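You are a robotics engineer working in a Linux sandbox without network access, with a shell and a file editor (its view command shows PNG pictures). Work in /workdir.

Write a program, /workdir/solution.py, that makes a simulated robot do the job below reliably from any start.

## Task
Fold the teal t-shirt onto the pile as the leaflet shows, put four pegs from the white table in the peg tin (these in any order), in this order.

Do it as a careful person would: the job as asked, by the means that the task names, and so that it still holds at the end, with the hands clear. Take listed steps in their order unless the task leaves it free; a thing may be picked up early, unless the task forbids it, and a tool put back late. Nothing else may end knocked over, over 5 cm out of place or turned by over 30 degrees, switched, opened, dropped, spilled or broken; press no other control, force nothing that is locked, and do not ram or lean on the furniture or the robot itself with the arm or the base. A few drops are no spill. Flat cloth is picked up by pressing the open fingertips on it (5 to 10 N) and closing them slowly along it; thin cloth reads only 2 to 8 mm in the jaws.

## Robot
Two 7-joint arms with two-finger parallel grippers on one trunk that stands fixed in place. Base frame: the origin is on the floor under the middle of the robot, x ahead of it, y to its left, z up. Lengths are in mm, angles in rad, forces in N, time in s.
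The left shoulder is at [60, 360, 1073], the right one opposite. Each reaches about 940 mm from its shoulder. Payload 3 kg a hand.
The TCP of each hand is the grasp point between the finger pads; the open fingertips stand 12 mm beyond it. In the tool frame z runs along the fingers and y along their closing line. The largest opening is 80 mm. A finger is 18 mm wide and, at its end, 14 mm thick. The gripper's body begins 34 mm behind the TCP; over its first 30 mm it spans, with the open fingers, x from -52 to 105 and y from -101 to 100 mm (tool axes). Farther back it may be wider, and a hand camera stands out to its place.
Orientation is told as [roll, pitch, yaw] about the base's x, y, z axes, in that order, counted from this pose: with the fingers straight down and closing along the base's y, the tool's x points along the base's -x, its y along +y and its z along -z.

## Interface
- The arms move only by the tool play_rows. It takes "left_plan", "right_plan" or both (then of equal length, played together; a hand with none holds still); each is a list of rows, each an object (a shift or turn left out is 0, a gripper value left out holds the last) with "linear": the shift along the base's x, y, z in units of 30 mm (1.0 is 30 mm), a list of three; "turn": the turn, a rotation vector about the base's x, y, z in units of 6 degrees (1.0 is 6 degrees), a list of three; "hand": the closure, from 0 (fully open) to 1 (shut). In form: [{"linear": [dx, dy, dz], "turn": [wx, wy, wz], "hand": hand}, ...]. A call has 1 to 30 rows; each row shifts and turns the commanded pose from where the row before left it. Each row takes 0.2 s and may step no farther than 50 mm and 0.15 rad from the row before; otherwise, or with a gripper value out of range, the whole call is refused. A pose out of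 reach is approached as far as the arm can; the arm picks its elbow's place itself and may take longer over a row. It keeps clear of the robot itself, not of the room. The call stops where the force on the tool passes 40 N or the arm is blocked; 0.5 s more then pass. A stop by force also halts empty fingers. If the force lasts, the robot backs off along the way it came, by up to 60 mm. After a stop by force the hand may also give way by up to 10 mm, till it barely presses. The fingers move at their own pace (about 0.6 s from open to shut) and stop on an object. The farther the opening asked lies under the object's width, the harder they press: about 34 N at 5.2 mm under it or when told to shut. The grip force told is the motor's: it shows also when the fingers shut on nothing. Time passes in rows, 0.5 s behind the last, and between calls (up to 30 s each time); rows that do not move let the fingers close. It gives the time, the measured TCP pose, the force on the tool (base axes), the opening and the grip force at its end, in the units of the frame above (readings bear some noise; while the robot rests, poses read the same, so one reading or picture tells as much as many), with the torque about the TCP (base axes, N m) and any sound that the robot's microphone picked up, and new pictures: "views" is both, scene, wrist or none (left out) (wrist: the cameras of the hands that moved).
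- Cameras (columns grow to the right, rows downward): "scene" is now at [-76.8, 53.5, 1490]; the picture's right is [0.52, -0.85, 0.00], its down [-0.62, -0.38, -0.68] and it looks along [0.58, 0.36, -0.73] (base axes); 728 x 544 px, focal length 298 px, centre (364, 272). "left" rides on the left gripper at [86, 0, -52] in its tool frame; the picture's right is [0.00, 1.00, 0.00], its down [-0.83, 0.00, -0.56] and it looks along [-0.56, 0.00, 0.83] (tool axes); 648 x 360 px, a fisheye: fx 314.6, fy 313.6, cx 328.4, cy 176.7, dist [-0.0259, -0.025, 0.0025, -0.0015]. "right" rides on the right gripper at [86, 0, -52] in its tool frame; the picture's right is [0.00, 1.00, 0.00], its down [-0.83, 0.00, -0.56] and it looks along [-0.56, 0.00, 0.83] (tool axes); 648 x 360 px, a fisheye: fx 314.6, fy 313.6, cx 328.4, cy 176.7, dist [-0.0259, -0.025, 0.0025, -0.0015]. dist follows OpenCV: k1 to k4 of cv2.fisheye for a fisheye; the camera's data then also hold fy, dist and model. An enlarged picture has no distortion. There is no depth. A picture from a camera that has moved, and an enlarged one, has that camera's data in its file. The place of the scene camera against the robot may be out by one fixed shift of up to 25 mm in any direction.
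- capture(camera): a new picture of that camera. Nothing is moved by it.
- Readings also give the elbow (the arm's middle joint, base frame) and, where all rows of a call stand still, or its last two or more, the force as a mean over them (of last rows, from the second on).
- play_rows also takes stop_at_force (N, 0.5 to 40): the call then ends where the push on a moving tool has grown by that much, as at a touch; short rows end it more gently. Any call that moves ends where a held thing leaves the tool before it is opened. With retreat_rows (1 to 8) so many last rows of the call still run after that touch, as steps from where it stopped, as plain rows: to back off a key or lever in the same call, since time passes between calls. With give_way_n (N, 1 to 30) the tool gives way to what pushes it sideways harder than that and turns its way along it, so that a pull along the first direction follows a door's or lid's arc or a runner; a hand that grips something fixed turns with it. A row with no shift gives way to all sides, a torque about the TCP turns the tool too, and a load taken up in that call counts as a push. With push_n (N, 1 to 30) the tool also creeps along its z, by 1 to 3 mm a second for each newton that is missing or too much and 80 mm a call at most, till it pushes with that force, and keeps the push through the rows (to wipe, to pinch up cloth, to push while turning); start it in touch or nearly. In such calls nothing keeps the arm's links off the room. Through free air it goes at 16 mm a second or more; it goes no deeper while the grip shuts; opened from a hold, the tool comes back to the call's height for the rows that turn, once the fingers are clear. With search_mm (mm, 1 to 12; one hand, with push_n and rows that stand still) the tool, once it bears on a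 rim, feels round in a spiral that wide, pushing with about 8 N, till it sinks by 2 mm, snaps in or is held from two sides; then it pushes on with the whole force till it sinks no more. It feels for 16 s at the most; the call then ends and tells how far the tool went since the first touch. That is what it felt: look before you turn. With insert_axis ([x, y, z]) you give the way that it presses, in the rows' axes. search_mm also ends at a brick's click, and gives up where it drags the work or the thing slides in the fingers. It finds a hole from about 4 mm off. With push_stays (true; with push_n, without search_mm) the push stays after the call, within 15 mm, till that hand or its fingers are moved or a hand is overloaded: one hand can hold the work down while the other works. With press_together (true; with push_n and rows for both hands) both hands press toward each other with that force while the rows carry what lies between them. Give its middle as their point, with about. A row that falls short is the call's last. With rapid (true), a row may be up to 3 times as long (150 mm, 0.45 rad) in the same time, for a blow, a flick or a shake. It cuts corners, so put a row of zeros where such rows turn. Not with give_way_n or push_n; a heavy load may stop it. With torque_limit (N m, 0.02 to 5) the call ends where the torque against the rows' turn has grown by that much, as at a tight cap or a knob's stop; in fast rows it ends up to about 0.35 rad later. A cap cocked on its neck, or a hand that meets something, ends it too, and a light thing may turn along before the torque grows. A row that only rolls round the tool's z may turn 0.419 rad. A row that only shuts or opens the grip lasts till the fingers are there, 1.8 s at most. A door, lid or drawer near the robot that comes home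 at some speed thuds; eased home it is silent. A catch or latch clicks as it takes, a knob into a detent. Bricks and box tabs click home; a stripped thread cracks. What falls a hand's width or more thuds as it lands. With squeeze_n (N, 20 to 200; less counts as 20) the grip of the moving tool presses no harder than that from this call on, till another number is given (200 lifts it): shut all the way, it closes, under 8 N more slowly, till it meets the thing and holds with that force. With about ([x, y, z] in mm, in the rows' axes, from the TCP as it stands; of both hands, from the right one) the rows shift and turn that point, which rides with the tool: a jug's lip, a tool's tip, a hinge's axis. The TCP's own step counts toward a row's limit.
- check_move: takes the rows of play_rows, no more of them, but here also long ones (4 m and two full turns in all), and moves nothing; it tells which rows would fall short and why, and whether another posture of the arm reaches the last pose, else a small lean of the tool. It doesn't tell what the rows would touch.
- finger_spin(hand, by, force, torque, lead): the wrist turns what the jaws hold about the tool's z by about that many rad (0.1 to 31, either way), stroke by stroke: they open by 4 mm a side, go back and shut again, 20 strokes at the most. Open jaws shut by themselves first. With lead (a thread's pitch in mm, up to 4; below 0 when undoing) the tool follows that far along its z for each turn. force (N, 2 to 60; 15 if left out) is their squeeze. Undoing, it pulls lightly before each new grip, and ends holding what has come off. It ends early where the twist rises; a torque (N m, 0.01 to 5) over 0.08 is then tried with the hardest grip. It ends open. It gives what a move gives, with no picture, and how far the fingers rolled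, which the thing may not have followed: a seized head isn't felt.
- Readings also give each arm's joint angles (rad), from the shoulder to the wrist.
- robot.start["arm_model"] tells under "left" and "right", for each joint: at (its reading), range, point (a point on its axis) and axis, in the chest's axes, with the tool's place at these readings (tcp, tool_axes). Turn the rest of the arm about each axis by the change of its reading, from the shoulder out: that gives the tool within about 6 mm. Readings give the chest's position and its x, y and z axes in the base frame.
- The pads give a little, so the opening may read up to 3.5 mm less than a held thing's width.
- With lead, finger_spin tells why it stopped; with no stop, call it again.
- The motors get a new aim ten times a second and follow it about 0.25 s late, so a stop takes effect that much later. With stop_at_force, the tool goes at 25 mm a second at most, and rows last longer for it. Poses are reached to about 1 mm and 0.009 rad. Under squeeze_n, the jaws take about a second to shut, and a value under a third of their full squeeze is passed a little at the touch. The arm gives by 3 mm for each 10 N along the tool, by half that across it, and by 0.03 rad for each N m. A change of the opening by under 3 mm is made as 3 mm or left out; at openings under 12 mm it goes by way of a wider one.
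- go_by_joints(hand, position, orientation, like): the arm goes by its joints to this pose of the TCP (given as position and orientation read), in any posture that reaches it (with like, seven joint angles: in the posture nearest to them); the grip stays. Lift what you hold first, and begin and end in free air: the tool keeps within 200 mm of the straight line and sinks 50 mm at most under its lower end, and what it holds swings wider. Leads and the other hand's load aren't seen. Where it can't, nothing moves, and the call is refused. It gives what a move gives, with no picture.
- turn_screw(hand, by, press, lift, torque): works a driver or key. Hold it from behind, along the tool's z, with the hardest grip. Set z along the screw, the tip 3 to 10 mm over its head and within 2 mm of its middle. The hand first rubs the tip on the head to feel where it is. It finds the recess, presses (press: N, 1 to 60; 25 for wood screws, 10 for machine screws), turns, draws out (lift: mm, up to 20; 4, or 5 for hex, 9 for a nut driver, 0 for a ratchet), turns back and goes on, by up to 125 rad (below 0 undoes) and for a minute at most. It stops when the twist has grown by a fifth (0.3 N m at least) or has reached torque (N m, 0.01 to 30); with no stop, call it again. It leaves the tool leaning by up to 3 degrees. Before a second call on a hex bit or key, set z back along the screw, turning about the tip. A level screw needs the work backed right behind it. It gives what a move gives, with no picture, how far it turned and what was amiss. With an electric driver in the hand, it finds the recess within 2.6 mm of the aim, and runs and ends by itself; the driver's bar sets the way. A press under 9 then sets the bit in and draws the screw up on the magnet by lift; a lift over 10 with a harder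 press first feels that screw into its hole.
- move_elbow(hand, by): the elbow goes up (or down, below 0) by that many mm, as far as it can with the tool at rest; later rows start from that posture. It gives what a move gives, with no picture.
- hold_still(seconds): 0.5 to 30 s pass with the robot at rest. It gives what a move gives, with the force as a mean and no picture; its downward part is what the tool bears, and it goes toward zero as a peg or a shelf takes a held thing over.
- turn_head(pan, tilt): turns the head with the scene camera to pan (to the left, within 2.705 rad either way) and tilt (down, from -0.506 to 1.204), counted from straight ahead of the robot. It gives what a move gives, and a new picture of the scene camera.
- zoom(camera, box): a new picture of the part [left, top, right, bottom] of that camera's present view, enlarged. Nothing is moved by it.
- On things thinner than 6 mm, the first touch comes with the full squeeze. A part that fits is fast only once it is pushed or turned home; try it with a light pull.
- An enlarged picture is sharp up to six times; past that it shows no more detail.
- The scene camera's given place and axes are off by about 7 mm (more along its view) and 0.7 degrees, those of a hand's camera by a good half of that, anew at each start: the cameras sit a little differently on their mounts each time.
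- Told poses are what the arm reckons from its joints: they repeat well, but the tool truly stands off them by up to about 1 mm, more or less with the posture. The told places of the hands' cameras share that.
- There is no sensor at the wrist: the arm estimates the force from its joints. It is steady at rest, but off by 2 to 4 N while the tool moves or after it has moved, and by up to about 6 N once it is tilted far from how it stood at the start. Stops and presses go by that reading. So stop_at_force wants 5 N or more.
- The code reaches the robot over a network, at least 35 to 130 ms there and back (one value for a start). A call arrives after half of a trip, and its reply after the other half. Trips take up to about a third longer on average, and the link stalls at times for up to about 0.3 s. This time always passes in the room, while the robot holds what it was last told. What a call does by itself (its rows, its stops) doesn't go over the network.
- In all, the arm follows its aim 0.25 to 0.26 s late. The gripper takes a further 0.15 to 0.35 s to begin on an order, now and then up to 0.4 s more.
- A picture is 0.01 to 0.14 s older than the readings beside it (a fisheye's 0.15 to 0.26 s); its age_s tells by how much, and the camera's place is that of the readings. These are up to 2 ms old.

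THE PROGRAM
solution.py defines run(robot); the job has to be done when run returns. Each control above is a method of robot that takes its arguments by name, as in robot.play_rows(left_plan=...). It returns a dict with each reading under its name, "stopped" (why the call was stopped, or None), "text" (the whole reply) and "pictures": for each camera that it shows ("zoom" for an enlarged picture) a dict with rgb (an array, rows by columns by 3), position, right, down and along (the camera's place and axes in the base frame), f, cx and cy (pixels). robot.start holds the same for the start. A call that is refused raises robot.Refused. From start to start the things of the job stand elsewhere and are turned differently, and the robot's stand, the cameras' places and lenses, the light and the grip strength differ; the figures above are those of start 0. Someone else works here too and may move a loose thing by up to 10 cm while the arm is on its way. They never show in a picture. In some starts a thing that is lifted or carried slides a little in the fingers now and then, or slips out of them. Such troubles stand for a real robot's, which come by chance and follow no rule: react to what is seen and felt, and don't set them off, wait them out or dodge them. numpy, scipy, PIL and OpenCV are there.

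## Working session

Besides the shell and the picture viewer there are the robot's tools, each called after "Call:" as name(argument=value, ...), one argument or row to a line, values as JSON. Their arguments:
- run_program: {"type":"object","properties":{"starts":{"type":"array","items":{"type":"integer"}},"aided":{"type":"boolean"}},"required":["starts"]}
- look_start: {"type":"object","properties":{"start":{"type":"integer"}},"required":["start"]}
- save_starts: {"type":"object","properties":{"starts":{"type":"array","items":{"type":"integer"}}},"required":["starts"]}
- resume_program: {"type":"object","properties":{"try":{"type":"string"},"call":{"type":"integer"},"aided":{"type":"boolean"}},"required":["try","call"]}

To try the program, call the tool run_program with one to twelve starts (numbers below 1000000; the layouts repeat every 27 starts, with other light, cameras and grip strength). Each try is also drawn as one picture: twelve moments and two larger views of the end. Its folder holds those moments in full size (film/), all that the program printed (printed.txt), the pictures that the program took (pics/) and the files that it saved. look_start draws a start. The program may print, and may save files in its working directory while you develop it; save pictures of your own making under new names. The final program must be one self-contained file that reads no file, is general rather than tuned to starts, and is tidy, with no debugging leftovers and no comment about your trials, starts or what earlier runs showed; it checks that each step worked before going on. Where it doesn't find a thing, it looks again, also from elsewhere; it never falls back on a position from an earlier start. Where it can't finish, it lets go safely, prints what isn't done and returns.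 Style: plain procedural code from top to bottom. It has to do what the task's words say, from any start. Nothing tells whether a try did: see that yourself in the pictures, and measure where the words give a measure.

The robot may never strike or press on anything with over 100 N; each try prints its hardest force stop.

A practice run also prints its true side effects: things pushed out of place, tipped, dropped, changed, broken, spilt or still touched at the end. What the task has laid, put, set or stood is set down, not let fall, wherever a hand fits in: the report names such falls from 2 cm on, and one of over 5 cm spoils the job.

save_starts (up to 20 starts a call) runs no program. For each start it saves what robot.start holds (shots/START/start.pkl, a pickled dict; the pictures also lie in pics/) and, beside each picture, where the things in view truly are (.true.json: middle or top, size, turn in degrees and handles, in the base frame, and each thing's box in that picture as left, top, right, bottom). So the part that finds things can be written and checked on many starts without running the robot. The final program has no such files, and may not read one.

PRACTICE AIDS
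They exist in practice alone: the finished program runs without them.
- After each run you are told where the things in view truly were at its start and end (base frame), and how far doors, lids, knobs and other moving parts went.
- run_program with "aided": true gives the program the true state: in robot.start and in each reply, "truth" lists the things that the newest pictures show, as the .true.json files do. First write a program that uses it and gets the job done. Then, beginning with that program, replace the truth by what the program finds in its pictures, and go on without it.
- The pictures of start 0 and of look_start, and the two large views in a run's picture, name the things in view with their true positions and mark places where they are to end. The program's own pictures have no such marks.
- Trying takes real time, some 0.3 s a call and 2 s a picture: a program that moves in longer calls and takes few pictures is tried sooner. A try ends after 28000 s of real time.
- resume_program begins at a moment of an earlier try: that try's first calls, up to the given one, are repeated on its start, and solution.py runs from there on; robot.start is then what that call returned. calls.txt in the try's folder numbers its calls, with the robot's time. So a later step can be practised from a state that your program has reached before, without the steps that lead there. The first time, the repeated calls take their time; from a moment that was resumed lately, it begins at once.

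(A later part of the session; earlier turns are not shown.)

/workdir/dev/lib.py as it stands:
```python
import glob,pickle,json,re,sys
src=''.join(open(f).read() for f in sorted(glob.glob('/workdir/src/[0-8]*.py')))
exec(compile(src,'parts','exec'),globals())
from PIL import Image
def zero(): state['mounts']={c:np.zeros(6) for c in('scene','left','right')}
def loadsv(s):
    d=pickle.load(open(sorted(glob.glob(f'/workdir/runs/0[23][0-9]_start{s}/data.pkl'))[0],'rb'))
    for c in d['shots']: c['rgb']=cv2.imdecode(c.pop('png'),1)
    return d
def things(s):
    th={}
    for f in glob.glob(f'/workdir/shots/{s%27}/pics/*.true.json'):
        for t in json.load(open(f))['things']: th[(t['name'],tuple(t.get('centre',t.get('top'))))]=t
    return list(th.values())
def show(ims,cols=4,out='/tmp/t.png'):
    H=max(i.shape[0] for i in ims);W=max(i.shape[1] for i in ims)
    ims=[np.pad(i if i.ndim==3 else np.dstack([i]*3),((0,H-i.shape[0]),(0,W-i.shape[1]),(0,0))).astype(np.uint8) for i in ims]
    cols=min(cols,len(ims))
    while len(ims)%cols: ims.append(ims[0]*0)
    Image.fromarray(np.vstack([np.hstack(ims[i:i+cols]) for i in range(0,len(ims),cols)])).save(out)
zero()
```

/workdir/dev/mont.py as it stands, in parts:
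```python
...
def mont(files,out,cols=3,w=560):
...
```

```bash
cd /workdir/dev; cat notes.py f.sh; python3 notes.py '033_*' 250 0,None 8; for s in 1 4 14 18 2 5 10 19 3 7 16 17; do echo == $s; grep -E "NOTE|spread|hem |flap|variant" ../runs/033_start$s/log.txt | cut -c1-260; done
```

```text
from lib import *
from view import load
import os
def pic_before(d,n,kind='zoom'):
    fs=[f for f in sorted(glob.glob(d+'/pics/*.png')) if int(os.path.basename(f).split('_')[0])<=n and f.endswith(kind+'.png')]
    return fs
def calls_pics(d,kind):
    return sorted(glob.glob(d+'/pics/*_'+kind+'.png'),key=lambda f:int(os.path.basename(f).split('_')[0]))
def tile(nt,half,s):
    im=nt['view']; xy=nt['xy']; k=xy[2]
    for name,pts,col in nt.get('marks',[]):
        for q in np.reshape(pts,(-1,2)): cv2.circle(im,tuple(((xy[:2]-q)/k)[::-1].astype(int).tolist()),1 if len(pts)>10 else 3,col,-1)
    return cv2.resize(im,(s,s),interpolation=cv2.INTER_AREA)
if __name__=='__main__':
    rows=[]; S=int(sys.argv[2]) if len(sys.argv)>2 else 300
    sel=eval('slice(%s)'%sys.argv[3]) if len(sys.argv)>3 else slice(None)
    for p in sys.argv[1].split(','):
      for d in sorted(glob.glob('/workdir/runs/'+p)):
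        row=[]
        for f in sorted(glob.glob(d+'/note*.jpg'))[sel]:
            im=cv2.resize(cv2.imread(f)[...,::-1],(S,S),interpolation=cv2.INTER_AREA).copy(); cv2.putText(im,d.split('start')[-1]+':'+f[-6:-4],(2,S-6),0,0.5,(255,255,0),1); row.append(im)
        rows.append(row)
    n=int(sys.argv[4]) if len(sys.argv)>4 else 0
    if n: show([i for r in rows for i in r],n)
    else:
        n=max(map(len,rows)); show([i for r in rows for i in r+[np.zeros((S,S,3))]*(n-len(r))],n)
def pic(d,n):
    calls=[l.split() for l in open(d+'/calls.txt')]
    fs=sorted(glob.glob(d+'/pics/*.png'),key=lambda f:int(os.path.basename(f).split('_')[0]))[3:]
    f=fs[[int(c[0]) for c in calls if len(c)>3 and c[3] in('zoom','capture','turn_head')].index(n)]; k=f[:-4].split('_')[-1]
    return dict(load(f),camera='scene' if k=='zoom' else k,file=f)
def restore(d,name='state.pkl'): state.update(pickle.load(open(d+'/'+name,'rb')))
f(){ sed -e 's/F\[\([^,]*\), \([^,]*\), \([^]]*\)\]/F\1,\2,\3/g; s/ g[0-9.]*//g; s/, /,/g; s/^\[\([0-9]*\)s [0-9]*r\]/\1/' /workdir/runs/$1/log.txt | cut -c1-${2:-170}; }
== 1
[18s 38r] EDGE [383.0, 0.0] hem [803.0, 10.0] pile [644.2, -340.0] -9.0 tin [952.6, 471.7]
[18s 38r] variant 0
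[64s 106r] NOTE 1 [742.0, 30.5, 126.0, 270.3, -0.5] 1.1 False True {'own_corners': [[590.0, 12.0, 750.0], [579.0, -6.0, 741.0], [659.0, -44.0, 741.0], [537.0, 77.0, 741.0]], 'neck': [673.0, 47.0, 742.0], 'lies_open': 0.22, 'top_z': 808.0}
[127s 549r] NOTE 2 [765.5, -7.4, -6.1, -3.8, 72.7] 0.1 True True {'own_corners': [[564.0, 178.0, 742.0], [529.0, -131.0, 753.0], [763.0, -189.0, 763.0], [770.0, 112.0, 756.0]], 'neck': [723.0, -15.0, 750.0], 'lies_open': 0.64, 'top_z': 770.0}
[171s 821r] spread True
[171s 821r] DUMP spread.pkl 115
[176s 827r] NOTE 3 [596.7, 15.8, 180.1, 0.0, 400.0] 0.1 v0 {'own_corners': [[785.0, 177.0, 756.0], [797.0, -107.0, 755.0], [472.0, -150.0, 762.0], [473.0, 179.0, 757.0]], 'neck': [398.0, 23.0, 742.0], 'lies_open': 0.87, 'top_z': 771.0}
[198s 887r] NOTE 4 [645.5, 86.9, 164.3, 0.0, 400.0] 0.1 {'own_corners': [[874.0, 173.0, 759.0], [800.0, -102.0, 752.0], [472.0, -109.0, 750.0], [579.0, 288.0, 756.0]], 'neck': [460.0, 151.0, 742.0], 'lies_open': 0.92, 'top_z': 763.0}
[208s 919r] flap 63.0
[219s 970r] flap 98.5
[229s 1012r] NOTE 5 [645.5, 86.9, 164.3, 0.0, 400.0] True [[-149.8, -152.8, -158.3, -161.6, -193.3, -215.0, -151.2], [115.3, 117.9, 107.6, 108.2, 104.1, 90.3, 66.7]] {'own_corners': [[874.0, 174.0, 758.0], [767.0, -72.0, 764.0], [511.0, 65.0, 769.0], [579.0, 2
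[253s 1103r] flap 46.0
[274s 1199r] flap 112.3
[284s 1242r] NOTE 6 [645.5, 86.9, 164.3, 0.0, 400.0] True [[-155.2, -150.0, -123.1, -103.1, -98.1, -89.3, -77.3], [117.8, 113.5, 109.5, 108.8, 101.6, 84.0, 54.6]] {'own_corners': [[893.0, 174.0, 763.0], [772.0, -71.0, 763.0], [517.0, 73.0, 765.0], [575.0, 120.
[301s 1323r] hem True
[306s 1329r] NOTE 7 [645.5, 86.9, 164.3, 0.0, 400.0] {'own_corners': [[472.0, 258.0, 743.0], [434.0, 26.0, 743.0], [515.0, 76.0, 753.0], [567.0, 123.0, 774.0]], 'neck': [471.0, 154.0, 742.0], 'lies_open': 0.35, 'top_z': 793.0}
== 4
[19s 39r] EDGE [381.0, 0.0] hem [806.0, 0.0] pile [616.6, -443.0] 0.0 tin [723.3, 501.2]
[19s 39r] variant 0
[66s 103r] NOTE 1 [550.7, -124.8, 134.2, 90.1, 0.0] 1.2 False True {'own_corners': [[540.0, -24.0, 751.0], [525.0, -39.0, 741.0], [594.0, -95.0, 741.0], [504.0, 52.0, 741.0]], 'neck': [629.0, -10.0, 742.0], 'lies_open': 0.22, 'top_z': 808.0}
[138s 703r] NOTE 2 [768.8, 43.4, 3.9, 1.5, 64.4] 0.1 True True {'own_corners': [[533.0, 190.0, 742.0], [559.0, -127.0, 753.0], [799.0, -181.0, 741.0], [771.0, 238.0, 741.0]], 'neck': [717.0, 4.0, 746.0], 'lies_open': 0.67, 'top_z': 775.0}
[183s 954r] spread True
[183s 954r] DUMP spread.pkl 124
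[187s 959r] NOTE 3 [611.8, 7.6, 175.7, 0.0, 400.0] 0.1 v0 {'own_corners': [[785.0, 149.0, 755.0], [787.0, -167.0, 753.0], [489.0, -226.0, 748.0], [512.0, 252.0, 747.0]], 'neck': [411.0, 17.0, 742.0], 'lies_open': 0.95, 'top_z': 765.0}
[208s 1014r] NOTE 4 [648.4, 7.2, 175.7, 0.0, 400.0] 0.1 {'own_corners': [[883.0, 148.0, 742.0], [862.0, -171.0, 748.0], [521.0, -225.0, 748.0], [544.0, 251.0, 746.0]], 'neck': [444.0, 16.0, 742.0], 'lies_open': 1.0, 'top_z': 756.0}
[226s 1078r] flap 54.0
[238s 1134r] flap 106.3
[248s 1180r] NOTE 5 [648.4, 7.2, 175.7, 0.0, 400.0] True [[-159.9, -161.7, -160.3, -159.2, -215.2, -239.3, -167.8], [119.8, 128.7, 111.8, 95.8, 104.2, 94.6, 79.2]] {'own_corners': [[883.0, 147.0, 742.0], [796.0, -147.0, 749.0], [517.0, -45.0, 759.0], [542.0, 2
[258s 1216r] flap 62.0
[273s 1301r] flap 89.8
[283s 1346r] NOTE 6 [648.4, 7.2, 175.7, 0.0, 400.0] True [[-134.9, -124.1, -131.6, -113.0, -122.6, -104.0, -57.5], [121.8, 124.7, 113.2, 95.6, 102.1, 90.6, 73.0]] {'own_corners': [[831.0, 139.0, 742.0], [802.0, -147.0, 749.0], [519.0, -41.0, 759.0], [528.0, 10
[326s 1505r] hem False
[331s 1512r] NOTE 7 [648.4, 7.2, 175.7, 0.0, 400.0] {'own_corners': [[866.0, 152.0, 742.0], [851.0, -155.0, 752.0], [538.0, -50.0, 758.0], [540.0, 93.0, 750.0]], 'neck': [478.0, -3.0, 742.0], 'lies_open': 0.62, 'top_z': 776.0}
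== 14
[18s 36r] EDGE [383.0, 0.0] hem [773.0, 0.0] pile [776.7, -318.0] 2.0 tin [890.4, 608.8]
[18s 36r] variant 0
[18s 44r] NOTE 1 [703.4, -57.9, 152.7, 89.9, 0.5] 1.1 False True {'own_corners': [[656.0, 38.0, 751.0], [647.0, 19.0, 741.0], [730.0, -12.0, 741.0], [598.0, 98.0, 741.0]], 'neck': [736.0, 80.0, 742.0], 'lies_open': 0.23, 'top_z': 808.0}
[81s 457r] NOTE 2 [694.4, 18.0, 353.0, 17.7, 44.7] 0.1 True False {'own_corners': [[491.0, 203.0, 742.0], [460.0, -111.0, 753.0], [723.0, -165.0, 763.0], [732.0, 180.0, 741.0]], 'neck': [699.0, -51.0, 770.0], 'lies_open': 0.59, 'top_z': 790.0}
[126s 745r] spread True
[126s 745r] DUMP spread.pkl 88
[130s 751r] NOTE 3 [567.2, 5.7, 176.3, 0.0, 400.0] 0.1 v0 {'own_corners': [[767.0, 143.0, 768.0], [770.0, -158.0, 748.0], [444.0, -179.0, 768.0], [459.0, 247.0, 751.0]], 'neck': [367.0, 9.0, 729.0], 'lies_open': 0.97, 'top_z': 768.0}
[153s 795r] NOTE 4 [583.6, 3.1, 177.8, 0.0, 400.0] 0.1 {'own_corners': [[810.0, 152.0, 748.0], [787.0, -156.0, 744.0], [457.0, -238.0, 744.0], [474.0, 252.0, 746.0]], 'neck': [374.0, 9.0, 741.0], 'lies_open': 1.0, 'top_z': 756.0}
[163s 819r] flap 62.0
[174s 867r] flap 123.6
[185s 906r] NOTE 5 [583.6, 3.1, 177.8, 0.0, 400.0] True [[-158.8, -158.6, -159.6, -160.0, -218.9, -247.1, -175.2], [108.2, 123.7, 96.7, 91.0, 90.8, 86.9, 79.1]] {'own_corners': [[812.0, 151.0, 748.0], [729.0, -124.0, 744.0], [493.0, -14.0, 767.0], [471.0, 247.
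[203s 966r] flap 53.0
[222s 1043r] flap 134.9
[232s 1089r] NOTE 6 [583.6, 3.1, 177.8, 0.0, 400.0] True [[-154.1, -126.5, -114.2, -103.7, -97.7, -87.4, -71.1], [108.2, 117.6, 96.7, 91.0, 90.5, 82.8, 69.0]] {'own_corners': [[770.0, 153.0, 742.0], [738.0, -121.0, 744.0], [498.0, -10.0, 759.0], [504.0, 9.0, 7
[251s 1203r] hem True
[255s 1209r] NOTE 7 [583.6, 3.1, 177.8, 0.0, 400.0] {'own_corners': [[384.0, 150.0, 742.0], [388.0, -112.0, 750.0], [495.0, -8.0, 755.0], [496.0, 1.0, 764.0]], 'neck': [390.0, 14.0, 742.0], 'lies_open': 0.32, 'top_z': 789.0}
== 18
[18s 39r] EDGE [383.0, 0.0] hem [733.0, 0.0] pile [734.6, -321.1] -4.0 tin [782.4, 494.7]
[18s 39r] variant 0
[44s 78r] NOTE 1 [642.2, -38.4, 141.6, 89.9, 0.6] 1.2 False False {'own_corners': [[637.0, 37.0, 751.0], [624.0, 20.0, 741.0], [700.0, -26.0, 741.0], [590.0, 107.0, 741.0]], 'neck': [723.0, 64.0, 742.0], 'lies_open': 0.22, 'top_z': 808.0}
[132s 706r] NOTE 2 [654.4, 10.4, -6.3, 4.6, 75.7] 0.2 True False {'own_corners': [[449.0, 196.0, 742.0], [422.0, -121.0, 753.0], [688.0, -152.0, 754.0], [678.0, 161.0, 744.0]], 'neck': [695.0, -11.0, 742.0], 'lies_open': 0.59, 'top_z': 796.0}
[178s 1057r] spread True
[178s 1057r] DUMP spread.pkl 115
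[182s 1062r] NOTE 3 [525.8, -1.8, 179.2, 0.0, 400.0] 0.1 v0 {'own_corners': [[732.0, 147.0, 765.0], [719.0, -148.0, 758.0], [408.0, -210.0, 753.0], [414.0, 240.0, 745.0]], 'neck': [360.0, -2.0, 695.0], 'lies_open': 0.93, 'top_z': 765.0}
[205s 1116r] NOTE 4 [518.6, -44.1, 191.8, 0.0, 400.0] 0.1 {'own_corners': [[703.0, 160.0, 746.0], [767.0, -157.0, 747.0], [450.0, -281.0, 751.0], [368.0, 167.0, 719.0]], 'neck': [365.0, -90.0, 688.0], 'lies_open': 0.91, 'top_z': 759.0}
[227s 1205r] flap 57.0
[238s 1268r] flap 116.7
[248s 1314r] NOTE 5 [518.6, -44.1, 191.8, 0.0, 400.0] True [[-161.0, -159.7, -159.6, -159.3, -212.1, -242.5, -148.7], [136.5, 124.8, 116.3, 97.3, 94.8, 84.5, 71.7]] {'own_corners': [[704.0, 160.0, 746.0], [712.0, -145.0, 752.0], [436.0, -82.0, 765.0], [367.0, 
[272s 1400r] flap 56.0
[283s 1444r] flap 140.9
[294s 1482r] NOTE 6 [518.6, -44.1, 191.8, 0.0, 400.0] True [[-146.3, -120.8, -105.3, -102.1, -93.9, -79.1, -69.5], [138.8, 120.4, 117.1, 97.3, 92.9, 80.6, 63.5]] {'own_corners': [[674.0, 128.0, 749.0], [719.0, -141.0, 752.0], [435.0, -75.0, 762.0], [455.0, -60
[314s 1556r] hem True
[317s 1560r] NOTE 7 [518.6, -44.1, 191.8, 0.0, 400.0] {'own_corners': [[374.0, 37.0, 664.0], [376.0, -107.0, 762.0], [432.0, -75.0, 759.0], [445.0, -63.0, 771.0]], 'neck': [360.0, -83.0, 701.0], 'lies_open': 0.27, 'top_z': 788.0}
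== 2
[17s 37r] EDGE [383.0, 0.0] hem [773.0, -70.0] pile [782.6, -418.6] -32.0 tin [813.2, 178.8]
[17s 37r] variant 1
[39s 68r] NOTE 1 [658.2, -194.5, 133.3, 89.9, 0.1] 1.1 False True {'own_corners': [[637.0, -75.0, 751.0], [620.0, -88.0, 741.0], [681.0, -152.0, 741.0], [612.0, 5.0, 741.0]], 'neck': [727.0, -72.0, 742.0], 'lies_open': 0.23, 'top_z': 808.0}
[100s 584r] NOTE 2 [679.8, -65.1, 352.7, 8.0, 94.0] 0.1 True True {'own_corners': [[476.0, 126.0, 742.0], [439.0, -189.0, 753.0], [711.0, -277.0, 751.0], [707.0, 130.0, 747.0]], 'neck': [682.0, -124.0, 746.0], 'lies_open': 0.74, 'top_z': 771.0}
[144s 842r] spread True
[144s 842r] DUMP spread.pkl 109
[148s 848r] NOTE 3 [585.6, -64.3, 180.0, 0.0, 400.0] 0.2 v1 {'own_corners': [[738.0, 80.0, 748.0], [757.0, -191.0, 759.0], [463.0, -209.0, 754.0], [455.0, 81.0, 754.0]], 'neck': [382.0, -74.0, 742.0], 'lies_open': 0.81, 'top_z': 783.0}
[171s 906r] NOTE 4 [598.4, -69.5, 180.7, 0.0, 400.0] 0.2 {'own_corners': [[782.0, 74.0, 756.0], [796.0, -183.0, 764.0], [503.0, -306.0, 742.0], [482.0, 171.0, 748.0]], 'neck': [388.0, -79.0, 745.0], 'lies_open': 0.92, 'top_z': 775.0}
[180s 933r] flap 42.0
[197s 1016r] flap 133.1
[207s 1065r] NOTE 5 [598.4, -69.5, 180.7, 0.0, 400.0] True [[-142.9, -145.9, -152.7, -155.4, -218.2, -246.8, -173.5], [127.1, 116.4, 119.6, 106.9, 98.1, 89.3, 78.5]] {'own_corners': [[782.0, 74.0, 755.0], [792.0, -176.0, 758.0], [532.0, -75.0, 769.0], [481.0, 
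[230s 1168r] flap 43.0
[241s 1225r] flap 130.5
[251s 1276r] NOTE 6 [598.4, -69.5, 180.7, 0.0, 400.0] True [[-145.1, -125.6, -112.5, -105.3, -100.0, -88.7, -69.5], [119.2, 112.4, 117.6, 106.9, 96.1, 83.3, 68.5]] {'own_corners': [[767.0, 61.0, 758.0], [797.0, -166.0, 759.0], [546.0, -72.0, 759.0], [509.0, -4
[269s 1359r] hem True
[274s 1366r] NOTE 7 [598.4, -69.5, 180.7, 0.0, 400.0] {'own_corners': [[405.0, 33.0, 742.0], [430.0, -151.0, 768.0], [542.0, -71.0, 758.0], [505.0, -47.0, 766.0]], 'neck': [399.0, -63.0, 742.0], 'lies_open': 0.33, 'top_z': 787.0}
== 5
[19s 40r] EDGE [383.0, 0.0] hem [808.0, 0.0] pile [677.1, -389.6] -21.0 tin [876.0, 497.3]
[19s 40r] variant 1
[43s 75r] NOTE 1 [709.3, 113.8, 136.6, 269.8, 1.1] 1.2 False True {'own_corners': [[557.0, 79.0, 751.0], [547.0, 61.0, 741.0], [629.0, 25.0, 741.0], [506.0, 142.0, 757.0]], 'neck': [641.0, 117.0, 746.0], 'lies_open': 0.22, 'top_z': 808.0}
[141s 792r] NOTE 2 [778.7, 63.7, 227.3, 134.0, 58.3] 0.2 False True {'own_corners': [[705.0, 177.0, 778.0], [657.0, 105.0, 757.0], [781.0, -158.0, 757.0], [508.0, 130.0, 747.0]], 'neck': [641.0, -91.0, 742.0], 'lies_open': 0.58, 'top_z': 784.0}
[188s 1037r] NOTE 3 [688.2, -20.4, 351.7, 12.5, 138.5] 0.0 True True {'own_corners': [[488.0, 168.0, 742.0], [442.0, -139.0, 752.0], [734.0, -267.0, 751.0], [776.0, 199.0, 753.0]], 'neck': [769.0, -65.0, 749.0], 'lies_open': 0.83, 'top_z': 770.0}
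[238s 1308r] spread True
[238s 1308r] DUMP spread.pkl 157
[242s 1314r] NOTE 4 [627.3, 8.4, 181.4, 0.0, 400.0] 0.2 v1 {'own_corners': [[772.0, 172.0, 763.0], [800.0, -98.0, 767.0], [501.0, -148.0, 759.0], [503.0, 239.0, 744.0]], 'neck': [422.0, -12.0, 743.0], 'lies_open': 0.83, 'top_z': 777.0}
[265s 1362r] NOTE 5 [641.6, 7.4, 185.0, 0.0, 400.0] 0.1 {'own_corners': [[836.0, 188.0, 748.0], [863.0, -106.0, 757.0], [551.0, -244.0, 742.0], [509.0, 242.0, 744.0]], 'neck': [437.0, -15.0, 742.0], 'lies_open': 0.95, 'top_z': 765.0}
[275s 1387r] flap 54.0
[286s 1428r] flap 140.1
[297s 1462r] NOTE 6 [641.6, 7.4, 185.0, 0.0, 400.0] True [[-161.6, -146.5, -149.7, -156.9, -218.4, -248.5, -158.7], [133.7, 118.6, 105.2, 104.0, 92.8, 81.6, 64.2]] {'own_corners': [[838.0, 188.0, 749.0], [840.0, -106.0, 757.0], [567.0, 16.0, 773.0], [509.0, 23
[306s 1484r] flap 49.0
[318s 1522r] flap 139.2
[329s 1552r] NOTE 7 [641.6, 7.4, 185.0, 0.0, 400.0] True [[-149.2, -118.5, -111.6, -105.0, -96.4, -85.4, -68.3], [129.7, 118.6, 105.2, 104.0, 92.8, 77.4, 58.3]] {'own_corners': [[799.0, 176.0, 742.0], [842.0, -104.0, 756.0], [572.0, 12.0, 765.0], [563.0, 2.0, 
[369s 1666r] hem False
[374s 1670r] NOTE 8 [641.6, 7.4, 185.0, 0.0, 400.0] {'own_corners': [[861.0, 173.0, 752.0], [867.0, -108.0, 754.0], [594.0, 16.0, 764.0], [587.0, 8.0, 785.0]], 'neck': [468.0, -17.0, 742.0], 'lies_open': 0.58, 'top_z': 785.0}
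== 10
[20s 37r] EDGE [383.0, 0.0] hem [788.0, -40.0] pile [726.5, -391.7] -4.0 tin [814.8, 219.0]
[20s 37r] variant 1
[94s 155r] NOTE 1 [623.0, -82.8, 146.7, 90.0, -0.1] 1.2 False False {'own_corners': [[590.0, 12.0, 750.0], [579.0, -6.0, 741.0], [659.0, -44.0, 741.0], [537.0, 77.0, 741.0]], 'neck': [673.0, 47.0, 742.0], 'lies_open': 0.22, 'top_z': 808.0}
[159s 639r] NOTE 2 [725.4, -35.6, -3.2, 2.0, 65.0] 0.1 True True {'own_corners': [[509.0, 139.0, 742.0], [498.0, -177.0, 753.0], [748.0, -226.0, 764.0], [752.0, 143.0, 741.0]], 'neck': [724.0, -95.0, 767.0], 'lies_open': 0.63, 'top_z': 771.0}
[198s 838r] spread True
[198s 838r] DUMP spread.pkl 130
[202s 844r] NOTE 3 [616.7, -53.5, 183.2, 0.0, 400.0] 0.1 v1 {'own_corners': [[766.0, 104.0, 754.0], [779.0, -194.0, 764.0], [494.0, -261.0, 748.0], [486.0, 171.0, 751.0]], 'neck': [409.0, -76.0, 742.0], 'lies_open': 0.88, 'top_z': 771.0}
[224s 904r] NOTE 4 [618.4, -145.3, 200.2, 0.0, 400.0] 0.1 {'own_corners': [[770.0, 71.0, 745.0], [871.0, -204.0, 742.0], [602.0, -369.0, 753.0], [428.0, 33.0, 750.0]], 'neck': [434.0, -232.0, 742.0], 'lies_open': 0.92, 'top_z': 768.0}
[234s 939r] flap 42.0
[250s 1031r] flap 99.4
[259s 1070r] NOTE 5 [618.4, -145.3, 200.2, 0.0, 400.0] True [[-158.4, -158.7, -160.1, -156.9, -209.3, -240.0, -158.0], [128.4, 127.3, 116.5, 121.5, 117.8, 107.6, 102.9]] {'own_corners': [[771.0, 69.0, 745.0], [840.0, -181.0, 755.0], [529.0, -227.0, 776.0], [42
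[269s 1102r] flap 59.0
[281s 1164r] flap 102.0
[292s 1209r] NOTE 6 [618.4, -145.3, 200.2, 0.0, 400.0] True [[-144.5, -117.7, -120.7, -117.6, -102.5, -89.7, -68.8], [125.9, 124.7, 116.4, 121.5, 115.9, 105.0, 95.6]] {'own_corners': [[765.0, 34.0, 749.0], [842.0, -174.0, 756.0], [530.0, -224.0, 776.0], [491.0
[329s 1376r] hem True
[334s 1382r] NOTE 7 [618.4, -145.3, 200.2, 0.0, 400.0] {'own_corners': [[491.0, -79.0, 762.0], [502.0, -204.0, 758.0], [542.0, -226.0, 760.0], [493.0, -135.0, 754.0]], 'neck': [449.0, -229.0, 742.0], 'lies_open': 0.32, 'top_z': 793.0}
== 19
[20s 41r] EDGE [383.0, 0.0] hem [773.0, 30.0] pile [749.4, -283.2] -31.0 tin [871.0, 607.9]
[20s 41r] variant 1
[43s 76r] NOTE 1 [615.9, -38.6, 167.0, 89.8, 0.4] 1.2 False False {'own_corners': [[590.0, 32.0, 751.0], [588.0, 10.0, 741.0], [676.0, 9.0, 741.0], [515.0, 69.0, 741.0]], 'neck': [652.0, 97.0, 742.0], 'lies_open': 0.23, 'top_z': 808.0}
[107s 549r] NOTE 2 [699.9, 65.9, 346.6, 5.1, 74.6] 0.1 True True {'own_corners': [[520.0, 275.0, 752.0], [449.0, -32.0, 753.0], [758.0, -164.0, 749.0], [754.0, 223.0, 746.0]], 'neck': [733.0, 13.0, 752.0], 'lies_open': 0.63, 'top_z': 780.0}
[146s 800r] spread True
[146s 800r] DUMP spread.pkl 103
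[150s 805r] NOTE 3 [592.0, 31.7, 184.9, 0.0, 400.0] 0.1 v1 {'own_corners': [[746.0, 193.0, 754.0], [761.0, -93.0, 764.0], [490.0, -201.0, 751.0], [457.0, 187.0, 760.0]], 'neck': [391.0, 11.0, 742.0], 'lies_open': 0.85, 'top_z': 769.0}
[172s 861r] NOTE 4 [603.2, 27.2, 185.4, 0.0, 400.0] 0.1 {'own_corners': [[813.0, 195.0, 745.0], [828.0, -97.0, 742.0], [515.0, -225.0, 747.0], [468.0, 258.0, 745.0]], 'neck': [402.0, -1.0, 742.0], 'lies_open': 0.97, 'top_z': 757.0}
[182s 892r] flap 58.0
[194s 946r] flap 131.4
[205s 994r] NOTE 5 [603.2, 27.2, 185.4, 0.0, 400.0] True [[-160.5, -154.6, -154.4, -157.2, -221.1, -247.7, -160.0], [127.2, 99.3, 107.9, 109.0, 104.6, 96.8, 83.2]] {'own_corners': [[813.0, 196.0, 745.0], [782.0, -87.0, 748.0], [534.0, 9.0, 768.0], [467.0, 256.
[214s 1033r] flap 52.0
[227s 1095r] flap 105.4
[237s 1142r] NOTE 6 [603.2, 27.2, 185.4, 0.0, 400.0] True [[-127.4, -120.2, -119.6, -110.9, -101.0, -88.1, -67.9], [127.0, 99.3, 107.9, 109.0, 104.6, 92.8, 77.2]] {'own_corners': [[803.0, 133.0, 754.0], [782.0, -86.0, 748.0], [539.0, 11.0, 765.0], [497.0, 80.0
[285s 1391r] hem True
[289s 1397r] NOTE 7 [603.2, 27.2, 185.4, 0.0, 400.0] {'own_corners': [[431.0, 118.0, 754.0], [447.0, -45.0, 765.0], [548.0, 9.0, 762.0], [500.0, 75.0, 749.0]], 'neck': [423.0, -1.0, 742.0], 'lies_open': 0.28, 'top_z': 804.0}
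== 3
[20s 35r] EDGE [431.0, 0.0] hem [806.0, 0.0] pile [638.2, -432.0] -16.0 tin [861.4, 346.6]
[20s 35r] variant 2
[113s 170r] NOTE 1 [819.7, -35.9, 122.2, 269.2, 0.7] 1.1 False True {'own_corners': [[673.0, -45.0, 751.0], [659.0, -62.0, 741.0], [734.0, -110.0, 741.0], [628.0, 26.0, 741.0]], 'neck': [759.0, -21.0, 742.0], 'lies_open': 0.22, 'top_z': 808.0}
[181s 662r] NOTE 2 [761.0, 26.5, -1.0, 6.0, 79.0] 0.1 True True {'own_corners': [[539.0, 191.0, 742.0], [542.0, -122.0, 753.0], [795.0, -160.0, 757.0], [797.0, 214.0, 746.0]], 'neck': [758.0, -32.0, 751.0], 'lies_open': 0.66, 'top_z': 776.0}
[219s 881r] spread True
[219s 881r] DUMP spread.pkl 143
[224s 887r] NOTE 3 [596.1, 3.9, 180.8, 0.0, 400.0] 0.1 v2 {'own_corners': [[807.0, 169.0, 757.0], [813.0, -142.0, 746.0], [494.0, -194.0, 756.0], [477.0, 236.0, 751.0]], 'neck': [416.0, -4.0, 711.0], 'lies_open': 0.97, 'top_z': 766.0}
[246s 935r] NOTE 4 [588.3, -52.7, 194.0, 0.0, 400.0] 0.1 {'own_corners': [[763.0, 160.0, 747.0], [831.0, -147.0, 744.0], [533.0, -286.0, 756.0], [415.0, 153.0, 739.0]], 'neck': [411.0, -105.0, 713.0], 'lies_open': 0.96, 'top_z': 766.0}
[255s 966r] flap 62.0
[273s 1056r] flap 92.4
[283s 1099r] NOTE 5 [588.3, -52.7, 194.0, 0.0, 400.0] True [[-162.8, -161.3, -161.8, -162.8, -219.1, -247.7, -171.1], [134.1, 116.1, 110.8, 115.1, 122.9, 91.4, 70.0]] {'own_corners': [[765.0, 159.0, 747.0], [786.0, -139.0, 747.0], [497.0, -137.0, 770.0], [415.
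[293s 1133r] flap 63.0
[305s 1191r] flap 89.8
[315s 1232r] NOTE 6 [588.3, -52.7, 194.0, 0.0, 400.0] True [[-125.9, -102.2, -108.5, -108.0, -124.5, -105.1, -72.1], [132.1, 116.1, 110.8, 115.1, 122.9, 87.0, 63.7]] {'own_corners': [[750.0, 119.0, 746.0], [787.0, -136.0, 747.0], [498.0, -134.0, 770.0], [442.0
== 7
[19s 36r] EDGE [383.0, 0.0] hem [773.0, 0.0] pile [664.3, -321.6] 14.0 tin [833.0, 379.1]
[19s 36r] variant 2
[69s 106r] NOTE 1 [771.0, 84.7, 135.9, 270.1, 0.7] 1.1 False True {'own_corners': [[625.0, 46.0, 751.0], [614.0, 27.0, 741.0], [695.0, -8.0, 741.0], [570.0, 109.0, 741.0]], 'neck': [706.0, 84.0, 742.0], 'lies_open': 0.22, 'top_z': 808.0}
[136s 623r] NOTE 2 [667.1, 8.5, 342.5, 21.1, 72.5] 0.2 False False {'own_corners': [[590.0, -41.0, 750.0], [722.0, -187.0, 745.0], [396.0, -67.0, 748.0], [768.0, 136.0, 746.0]], 'neck': [520.0, 157.0, 742.0], 'lies_open': 0.64, 'top_z': 777.0}
[198s 933r] NOTE 3 [727.1, 5.5, 265.0, 89.8, 0.5] 0.3 True True {'own_corners': [[482.0, -91.0, 742.0], [765.0, -148.0, 754.0], [533.0, 16.0, 749.0], [625.0, 236.0, 741.0]], 'neck': [722.0, 160.0, 766.0], 'lies_open': 0.46, 'top_z': 786.0}
[267s 1280r] spread False
[267s 1280r] DUMP spread.pkl 163
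== 16
[21s 42r] EDGE [381.0, 0.0] hem [771.0, 0.0] pile [666.4, -468.0] 27.0 tin [913.9, 455.1]
[21s 42r] variant 2
[68s 117r] NOTE 1 [548.4, -120.7, 136.7, 89.6, 1.5] 1.2 False False {'own_corners': [[540.0, -27.0, 751.0], [526.0, -42.0, 741.0], [598.0, -94.0, 741.0], [500.0, 47.0, 741.0]], 'neck': [628.0, -7.0, 742.0], 'lies_open': 0.22, 'top_z': 808.0}
[137s 640r] NOTE 2 [707.5, -0.7, 135.6, 223.5, 79.6] 0.1 False True {'own_corners': [[626.0, -34.0, 756.0], [761.0, -215.0, 742.0], [451.0, -89.0, 750.0], [775.0, 179.0, 745.0]], 'neck': [544.0, 147.0, 742.0], 'lies_open': 0.68, 'top_z': 774.0}
[188s 955r] NOTE 3 [683.4, 14.4, -1.0, 356.4, 102.7] 0.1 True True {'own_corners': [[457.0, 167.0, 747.0], [457.0, -131.0, 742.0], [745.0, -219.0, 748.0], [711.0, 222.0, 748.0]], 'neck': [690.0, 29.0, 746.0], 'lies_open': 0.74, 'top_z': 776.0}
[225s 1153r] spread True
[225s 1153r] DUMP spread.pkl 140
[229s 1158r] NOTE 4 [546.8, -7.5, 181.7, 0.0, 400.0] 0.1 v2 {'own_corners': [[758.0, 135.0, 753.0], [757.0, -133.0, 758.0], [440.0, -245.0, 750.0], [430.0, 220.0, 744.0]], 'neck': [354.0, -17.0, 710.0], 'lies_open': 0.95, 'top_z': 762.0}
[251s 1211r] NOTE 5 [548.9, -31.2, 184.8, 0.0, 400.0] 0.1 {'own_corners': [[749.0, 134.0, 747.0], [780.0, -148.0, 747.0], [464.0, -285.0, 747.0], [425.0, 196.0, 748.0]], 'neck': [358.0, -56.0, 721.0], 'lies_open': 0.95, 'top_z': 761.0}
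[262s 1245r] flap 47.0
[274s 1305r] flap 137.5
[284s 1354r] NOTE 6 [548.9, -31.2, 184.8, 0.0, 400.0] True [[-154.3, -154.0, -155.9, -159.2, -216.7, -246.7, -170.6], [128.7, 121.4, 104.4, 93.7, 94.3, 91.2, 84.1]] {'own_corners': [[751.0, 130.0, 746.0], [737.0, -148.0, 747.0], [484.0, 12.0, 757.0], [425.0, 1
[300s 1412r] flap 53.0
[311s 1452r] flap 129.7
[323s 1485r] NOTE 7 [548.9, -31.2, 184.8, 0.0, 400.0] True [[-130.4, -106.7, -110.5, -111.7, -101.0, -91.7, -82.4], [132.9, 117.4, 106.4, 93.7, 94.2, 89.2, 78.2]] {'own_corners': [[742.0, 81.0, 748.0], [748.0, -142.0, 747.0], [492.0, 9.0, 754.0], [457.0, -28.0
[348s 1565r] hem True
[351s 1570r] NOTE 8 [548.9, -31.2, 184.8, 0.0, 400.0] {'own_corners': [[428.0, -14.0, 773.0], [358.0, -166.0, 738.0], [491.0, 10.0, 752.0], [453.0, -31.0, 761.0]], 'neck': [359.0, -47.0, 721.0], 'lies_open': 0.3, 'top_z': 800.0}
== 17
[19s 39r] EDGE [431.0, 0.0] hem [806.0, 0.0] pile [636.9, -523.2] 13.0 tin [795.1, 406.1]
[19s 39r] variant 2
[109s 166r] NOTE 1 [695.6, -208.8, 128.0, 90.1, -0.6] 1.1 False True {'own_corners': [[687.0, -89.0, 751.0], [669.0, -101.0, 741.0], [728.0, -168.0, 741.0], [663.0, -9.0, 741.0]], 'neck': [777.0, -89.0, 742.0], 'lies_open': 0.22, 'top_z': 808.0}
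[172s 600r] NOTE 2 [795.8, -4.9, 105.2, 257.1, 32.8] 0.1 True False {'own_corners': [[668.0, -210.0, 755.0], [717.0, -248.0, 742.0], [535.0, 50.0, 741.0], [616.0, 116.0, 756.0]], 'neck': [755.0, 182.0, 742.0], 'lies_open': 0.53, 'top_z': 772.0}
[183s 615r] NOTE 3 [796.5, -2.0, 105.1, 257.3, 31.3] 0.1 True False {'own_corners': [[668.0, -210.0, 755.0], [717.0, -248.0, 742.0], [535.0, 50.0, 741.0], [616.0, 116.0, 756.0]], 'neck': [755.0, 182.0, 742.0], 'lies_open': 0.53, 'top_z': 772.0}
[194s 628r] spread False
[194s 628r] DUMP spread.pkl 130
```

View /tmp/t.png

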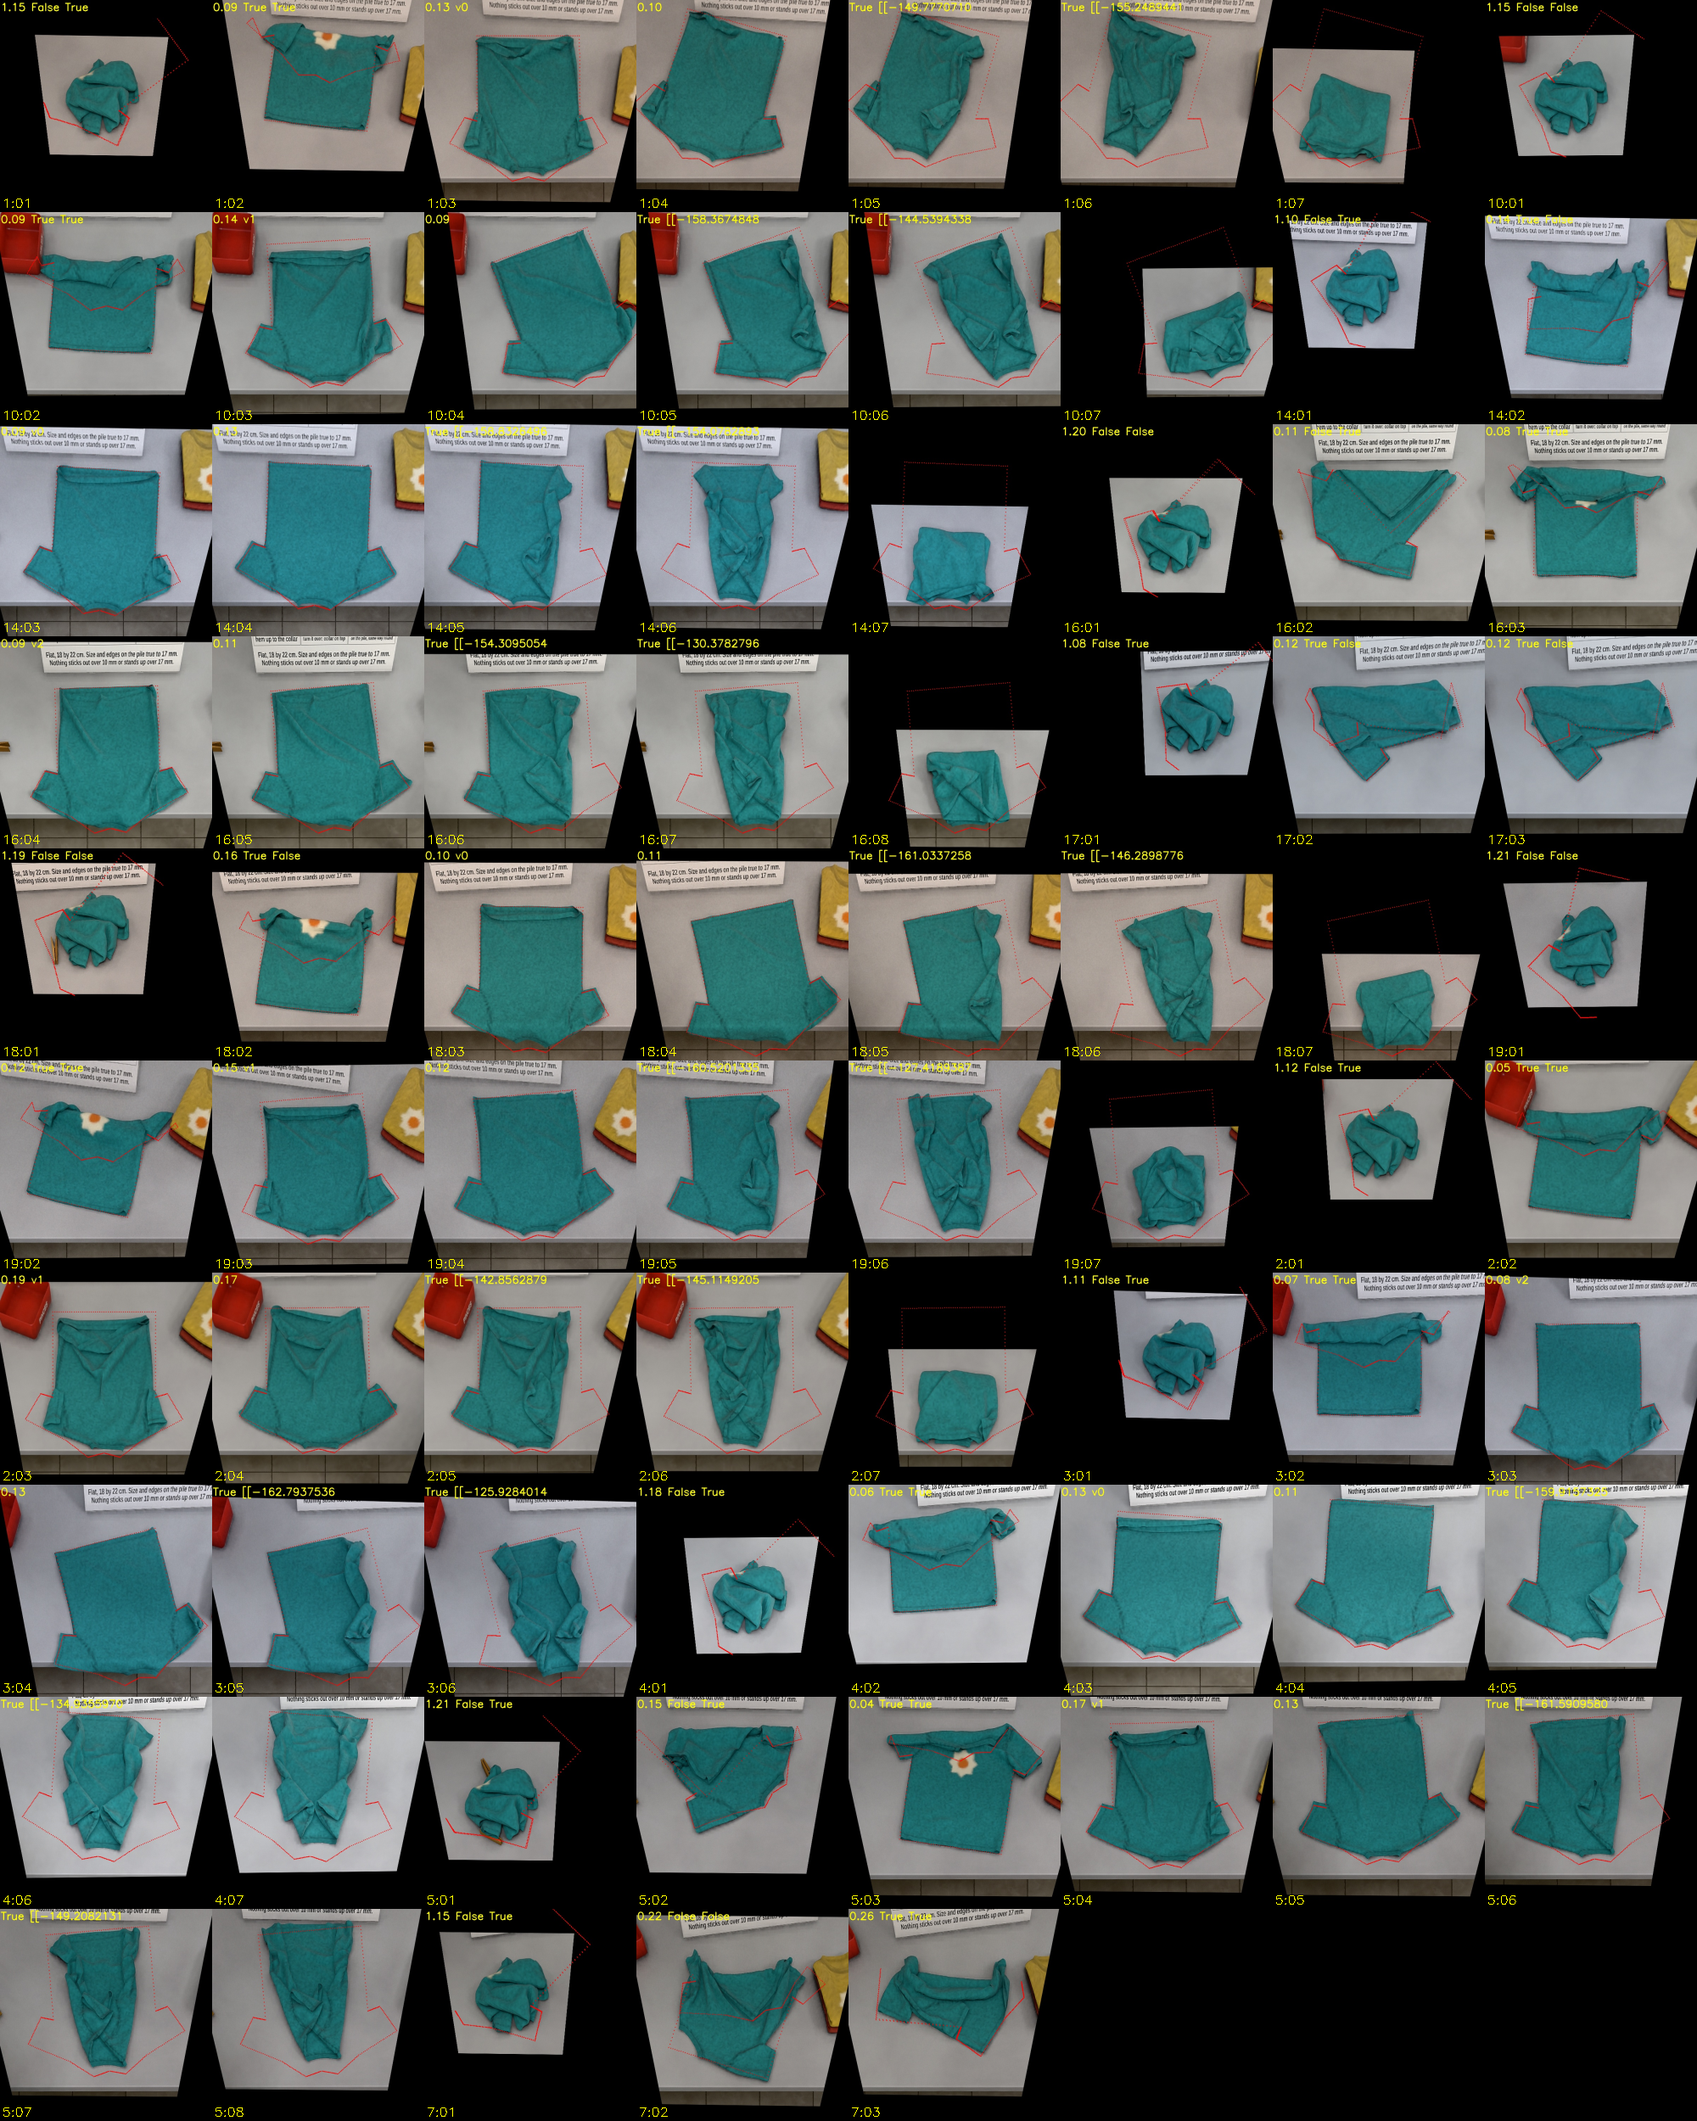

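```bash
cd /workdir/runs; ls | sed 's/_start/ /' | awk '{a[$1]=a[$1]" "$2} END{for(k in a) print k":"a[k]}' | sort; ls 020_*; ls 033_start14 | head -30; cat ../dev/mont.py; cat ../dev/lib.py
```

```text
003: 1
004: 19
005: 1 13 14 16 4 7
006: 14
007: 14 19 7
008: 14
009: 14
010: 0 10 12 13 15 2 20 24 25 6 8 9
011: 14
012: 14
013: 14
014: 14
015: 14
016: 14
017: 14
018: 14
019: 14
020: 14
021: 14
022: 14
023: 14
024: 14
025: 14
026: 14
027: 14
028: 14
029: 1 11 14 16 17 3 4 5 7
030: 18 19 21 22 23 26
031: 1 10 2 24 25 6 8 9
032: 14 17 19 2 21 24 4 7
033: 1 10 14 16 17 18 19 2 3 4 5 7
calls.txt
film
film.png
log.txt
pics
printed.txt
solution.py
calls.txt
film
film.png
log.txt
note01.jpg
note01.pkl
note02.jpg
note02.pkl
note03.jpg
note03.pkl
note04.jpg
note04.pkl
note05.jpg
note05.pkl
note06.jpg
note06.pkl
note07.jpg
note07.pkl
pics
printed.txt
sides.pkl
smooth.pkl
solution.py
spread.pkl
state.pkl
import sys,glob,os
from PIL import Image, ImageDraw
def mont(files,out,cols=3,w=560):
    ims=[]
    for f in files:
        im=Image.open(f).convert('RGB'); im=im.resize((w,int(im.height*w/im.width)),Image.LANCZOS)
        d=ImageDraw.Draw(im); t=os.path.basename(f)[:-4]; d.rectangle([0,0,7*len(t),12],fill='black'); d.text((2,0),t,fill='yellow'); ims.append(im)
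    rows=[ims[i:i+cols] for i in range(0,len(ims),cols)]
    H=sum(max(i.height for i in r) for r in rows)
    W=Image.new('RGB',(w*min(cols,len(ims)),H)); y=0
    for r in rows:
        for k,i in enumerate(r): W.paste(i,(k*w,y))
        y+=max(i.height for i in r)
    W.save(out)
if __name__=='__main__':
    d=sorted(glob.glob('/workdir/runs/*'))[-1] if sys.argv[1]=='last' else glob.glob('/workdir/runs/'+sys.argv[1]+'*')[0]
    pat=sys.argv[2] if len(sys.argv)>2 else '*zoom'
    fs=sorted(f for p in pat.split(',') for f in glob.glob(d+'/pics/'+p+'.png'))
    mont(fs,'/tmp/m.png',int(sys.argv[3]) if len(sys.argv)>3 else 3,int(sys.argv[4]) if len(sys.argv)>4 else 500)
    print(d,len(fs))
import glob,pickle,json,re,sys
src=''.join(open(f).read() for f in sorted(glob.glob('/workdir/src/[0-8]*.py')))
exec(compile(src,'parts','exec'),globals())
from PIL import Image
def zero(): state['mounts']={c:np.zeros(6) for c in('scene','left','right')}
def loadsv(s):
    d=pickle.load(open(sorted(glob.glob(f'/workdir/runs/0[23][0-9]_start{s}/data.pkl'))[0],'rb'))
    for c in d['shots']: c['rgb']=cv2.imdecode(c.pop('png'),1)
    return d
def things(s):
    th={}
    for f in glob.glob(f'/workdir/shots/{s%27}/pics/*.true.json'):
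        for t in json.load(open(f))['things']: th[(t['name'],tuple(t.get('centre',t.get('top'))))]=t
    return list(th.values())
def show(ims,cols=4,out='/tmp/t.png'):
    H=max(i.shape[0] for i in ims);W=max(i.shape[1] for i in ims)
    ims=[np.pad(i if i.ndim==3 else np.dstack([i]*3),((0,H-i.shape[0]),(0,W-i.shape[1]),(0,0))).astype(np.uint8) for i in ims]
    cols=min(cols,len(ims))
    while len(ims)%cols: ims.append(ims[0]*0)
    Image.fromarray(np.vstack([np.hstack(ims[i:i+cols]) for i in range(0,len(ims),cols)])).save(out)
zero()
```

```bash
cd /workdir/runs; for r in 012 013 014 015 016 017 018 019 020 021 022 023 024 025 026 027 028; do echo "$r $(ls ${r}_start14/pics | wc -l) $(tail -1 ${r}_start14/calls.txt | cut -c1-60) $(ls ${r}_start14/pics | grep zoom | tail -1)"; done; python3 - <<'E'
import sys,glob; sys.path.insert(0,'/workdir/dev')
from mont import mont
import shutil,os
fs=[]
for r in range(13,29):
    z=sorted(glob.glob('/workdir/runs/%03d_start14/pics/*zoom.png'%r))
    if z:
        shutil.copy(z[-1],'/tmp/r%d.png'%r); fs.append('/tmp/r%d.png'%r)
mont(fs,'/tmp/m.png',4,420)
E
```

```text
012 2 55 124.7 s play_rows 070_zoom.png
013 20 68 146.7 s zoom 092_zoom.png
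014 12 27 47.8 s zoom 034_zoom.png
015 24 44 77.9 s zoom 056_zoom.png
016 14 58 103.1 s zoom 076_zoom.png
017 22 83 148.8 s zoom 109_zoom.png
018 20 85 148.4 s zoom 113_zoom.png
019 24 113 214.7 s zoom 149_zoom.png
020 12 105 190.7 s zoom 141_zoom.png
021 26 118 221.4 s zoom 159_zoom.png
022 22 137 263.5 s play_rows 179_zoom.png
023 24 130 257.0 s zoom 175_zoom.png
024 20 149 290.9 s zoom 197_zoom.png
025 16 151 296.2 s zoom 201_zoom.png
026 8 3 3.5 s capture 
027 10 4 3.7 s zoom 004_zoom.png
028 24 23 40.5 s zoom 027_zoom.png
```

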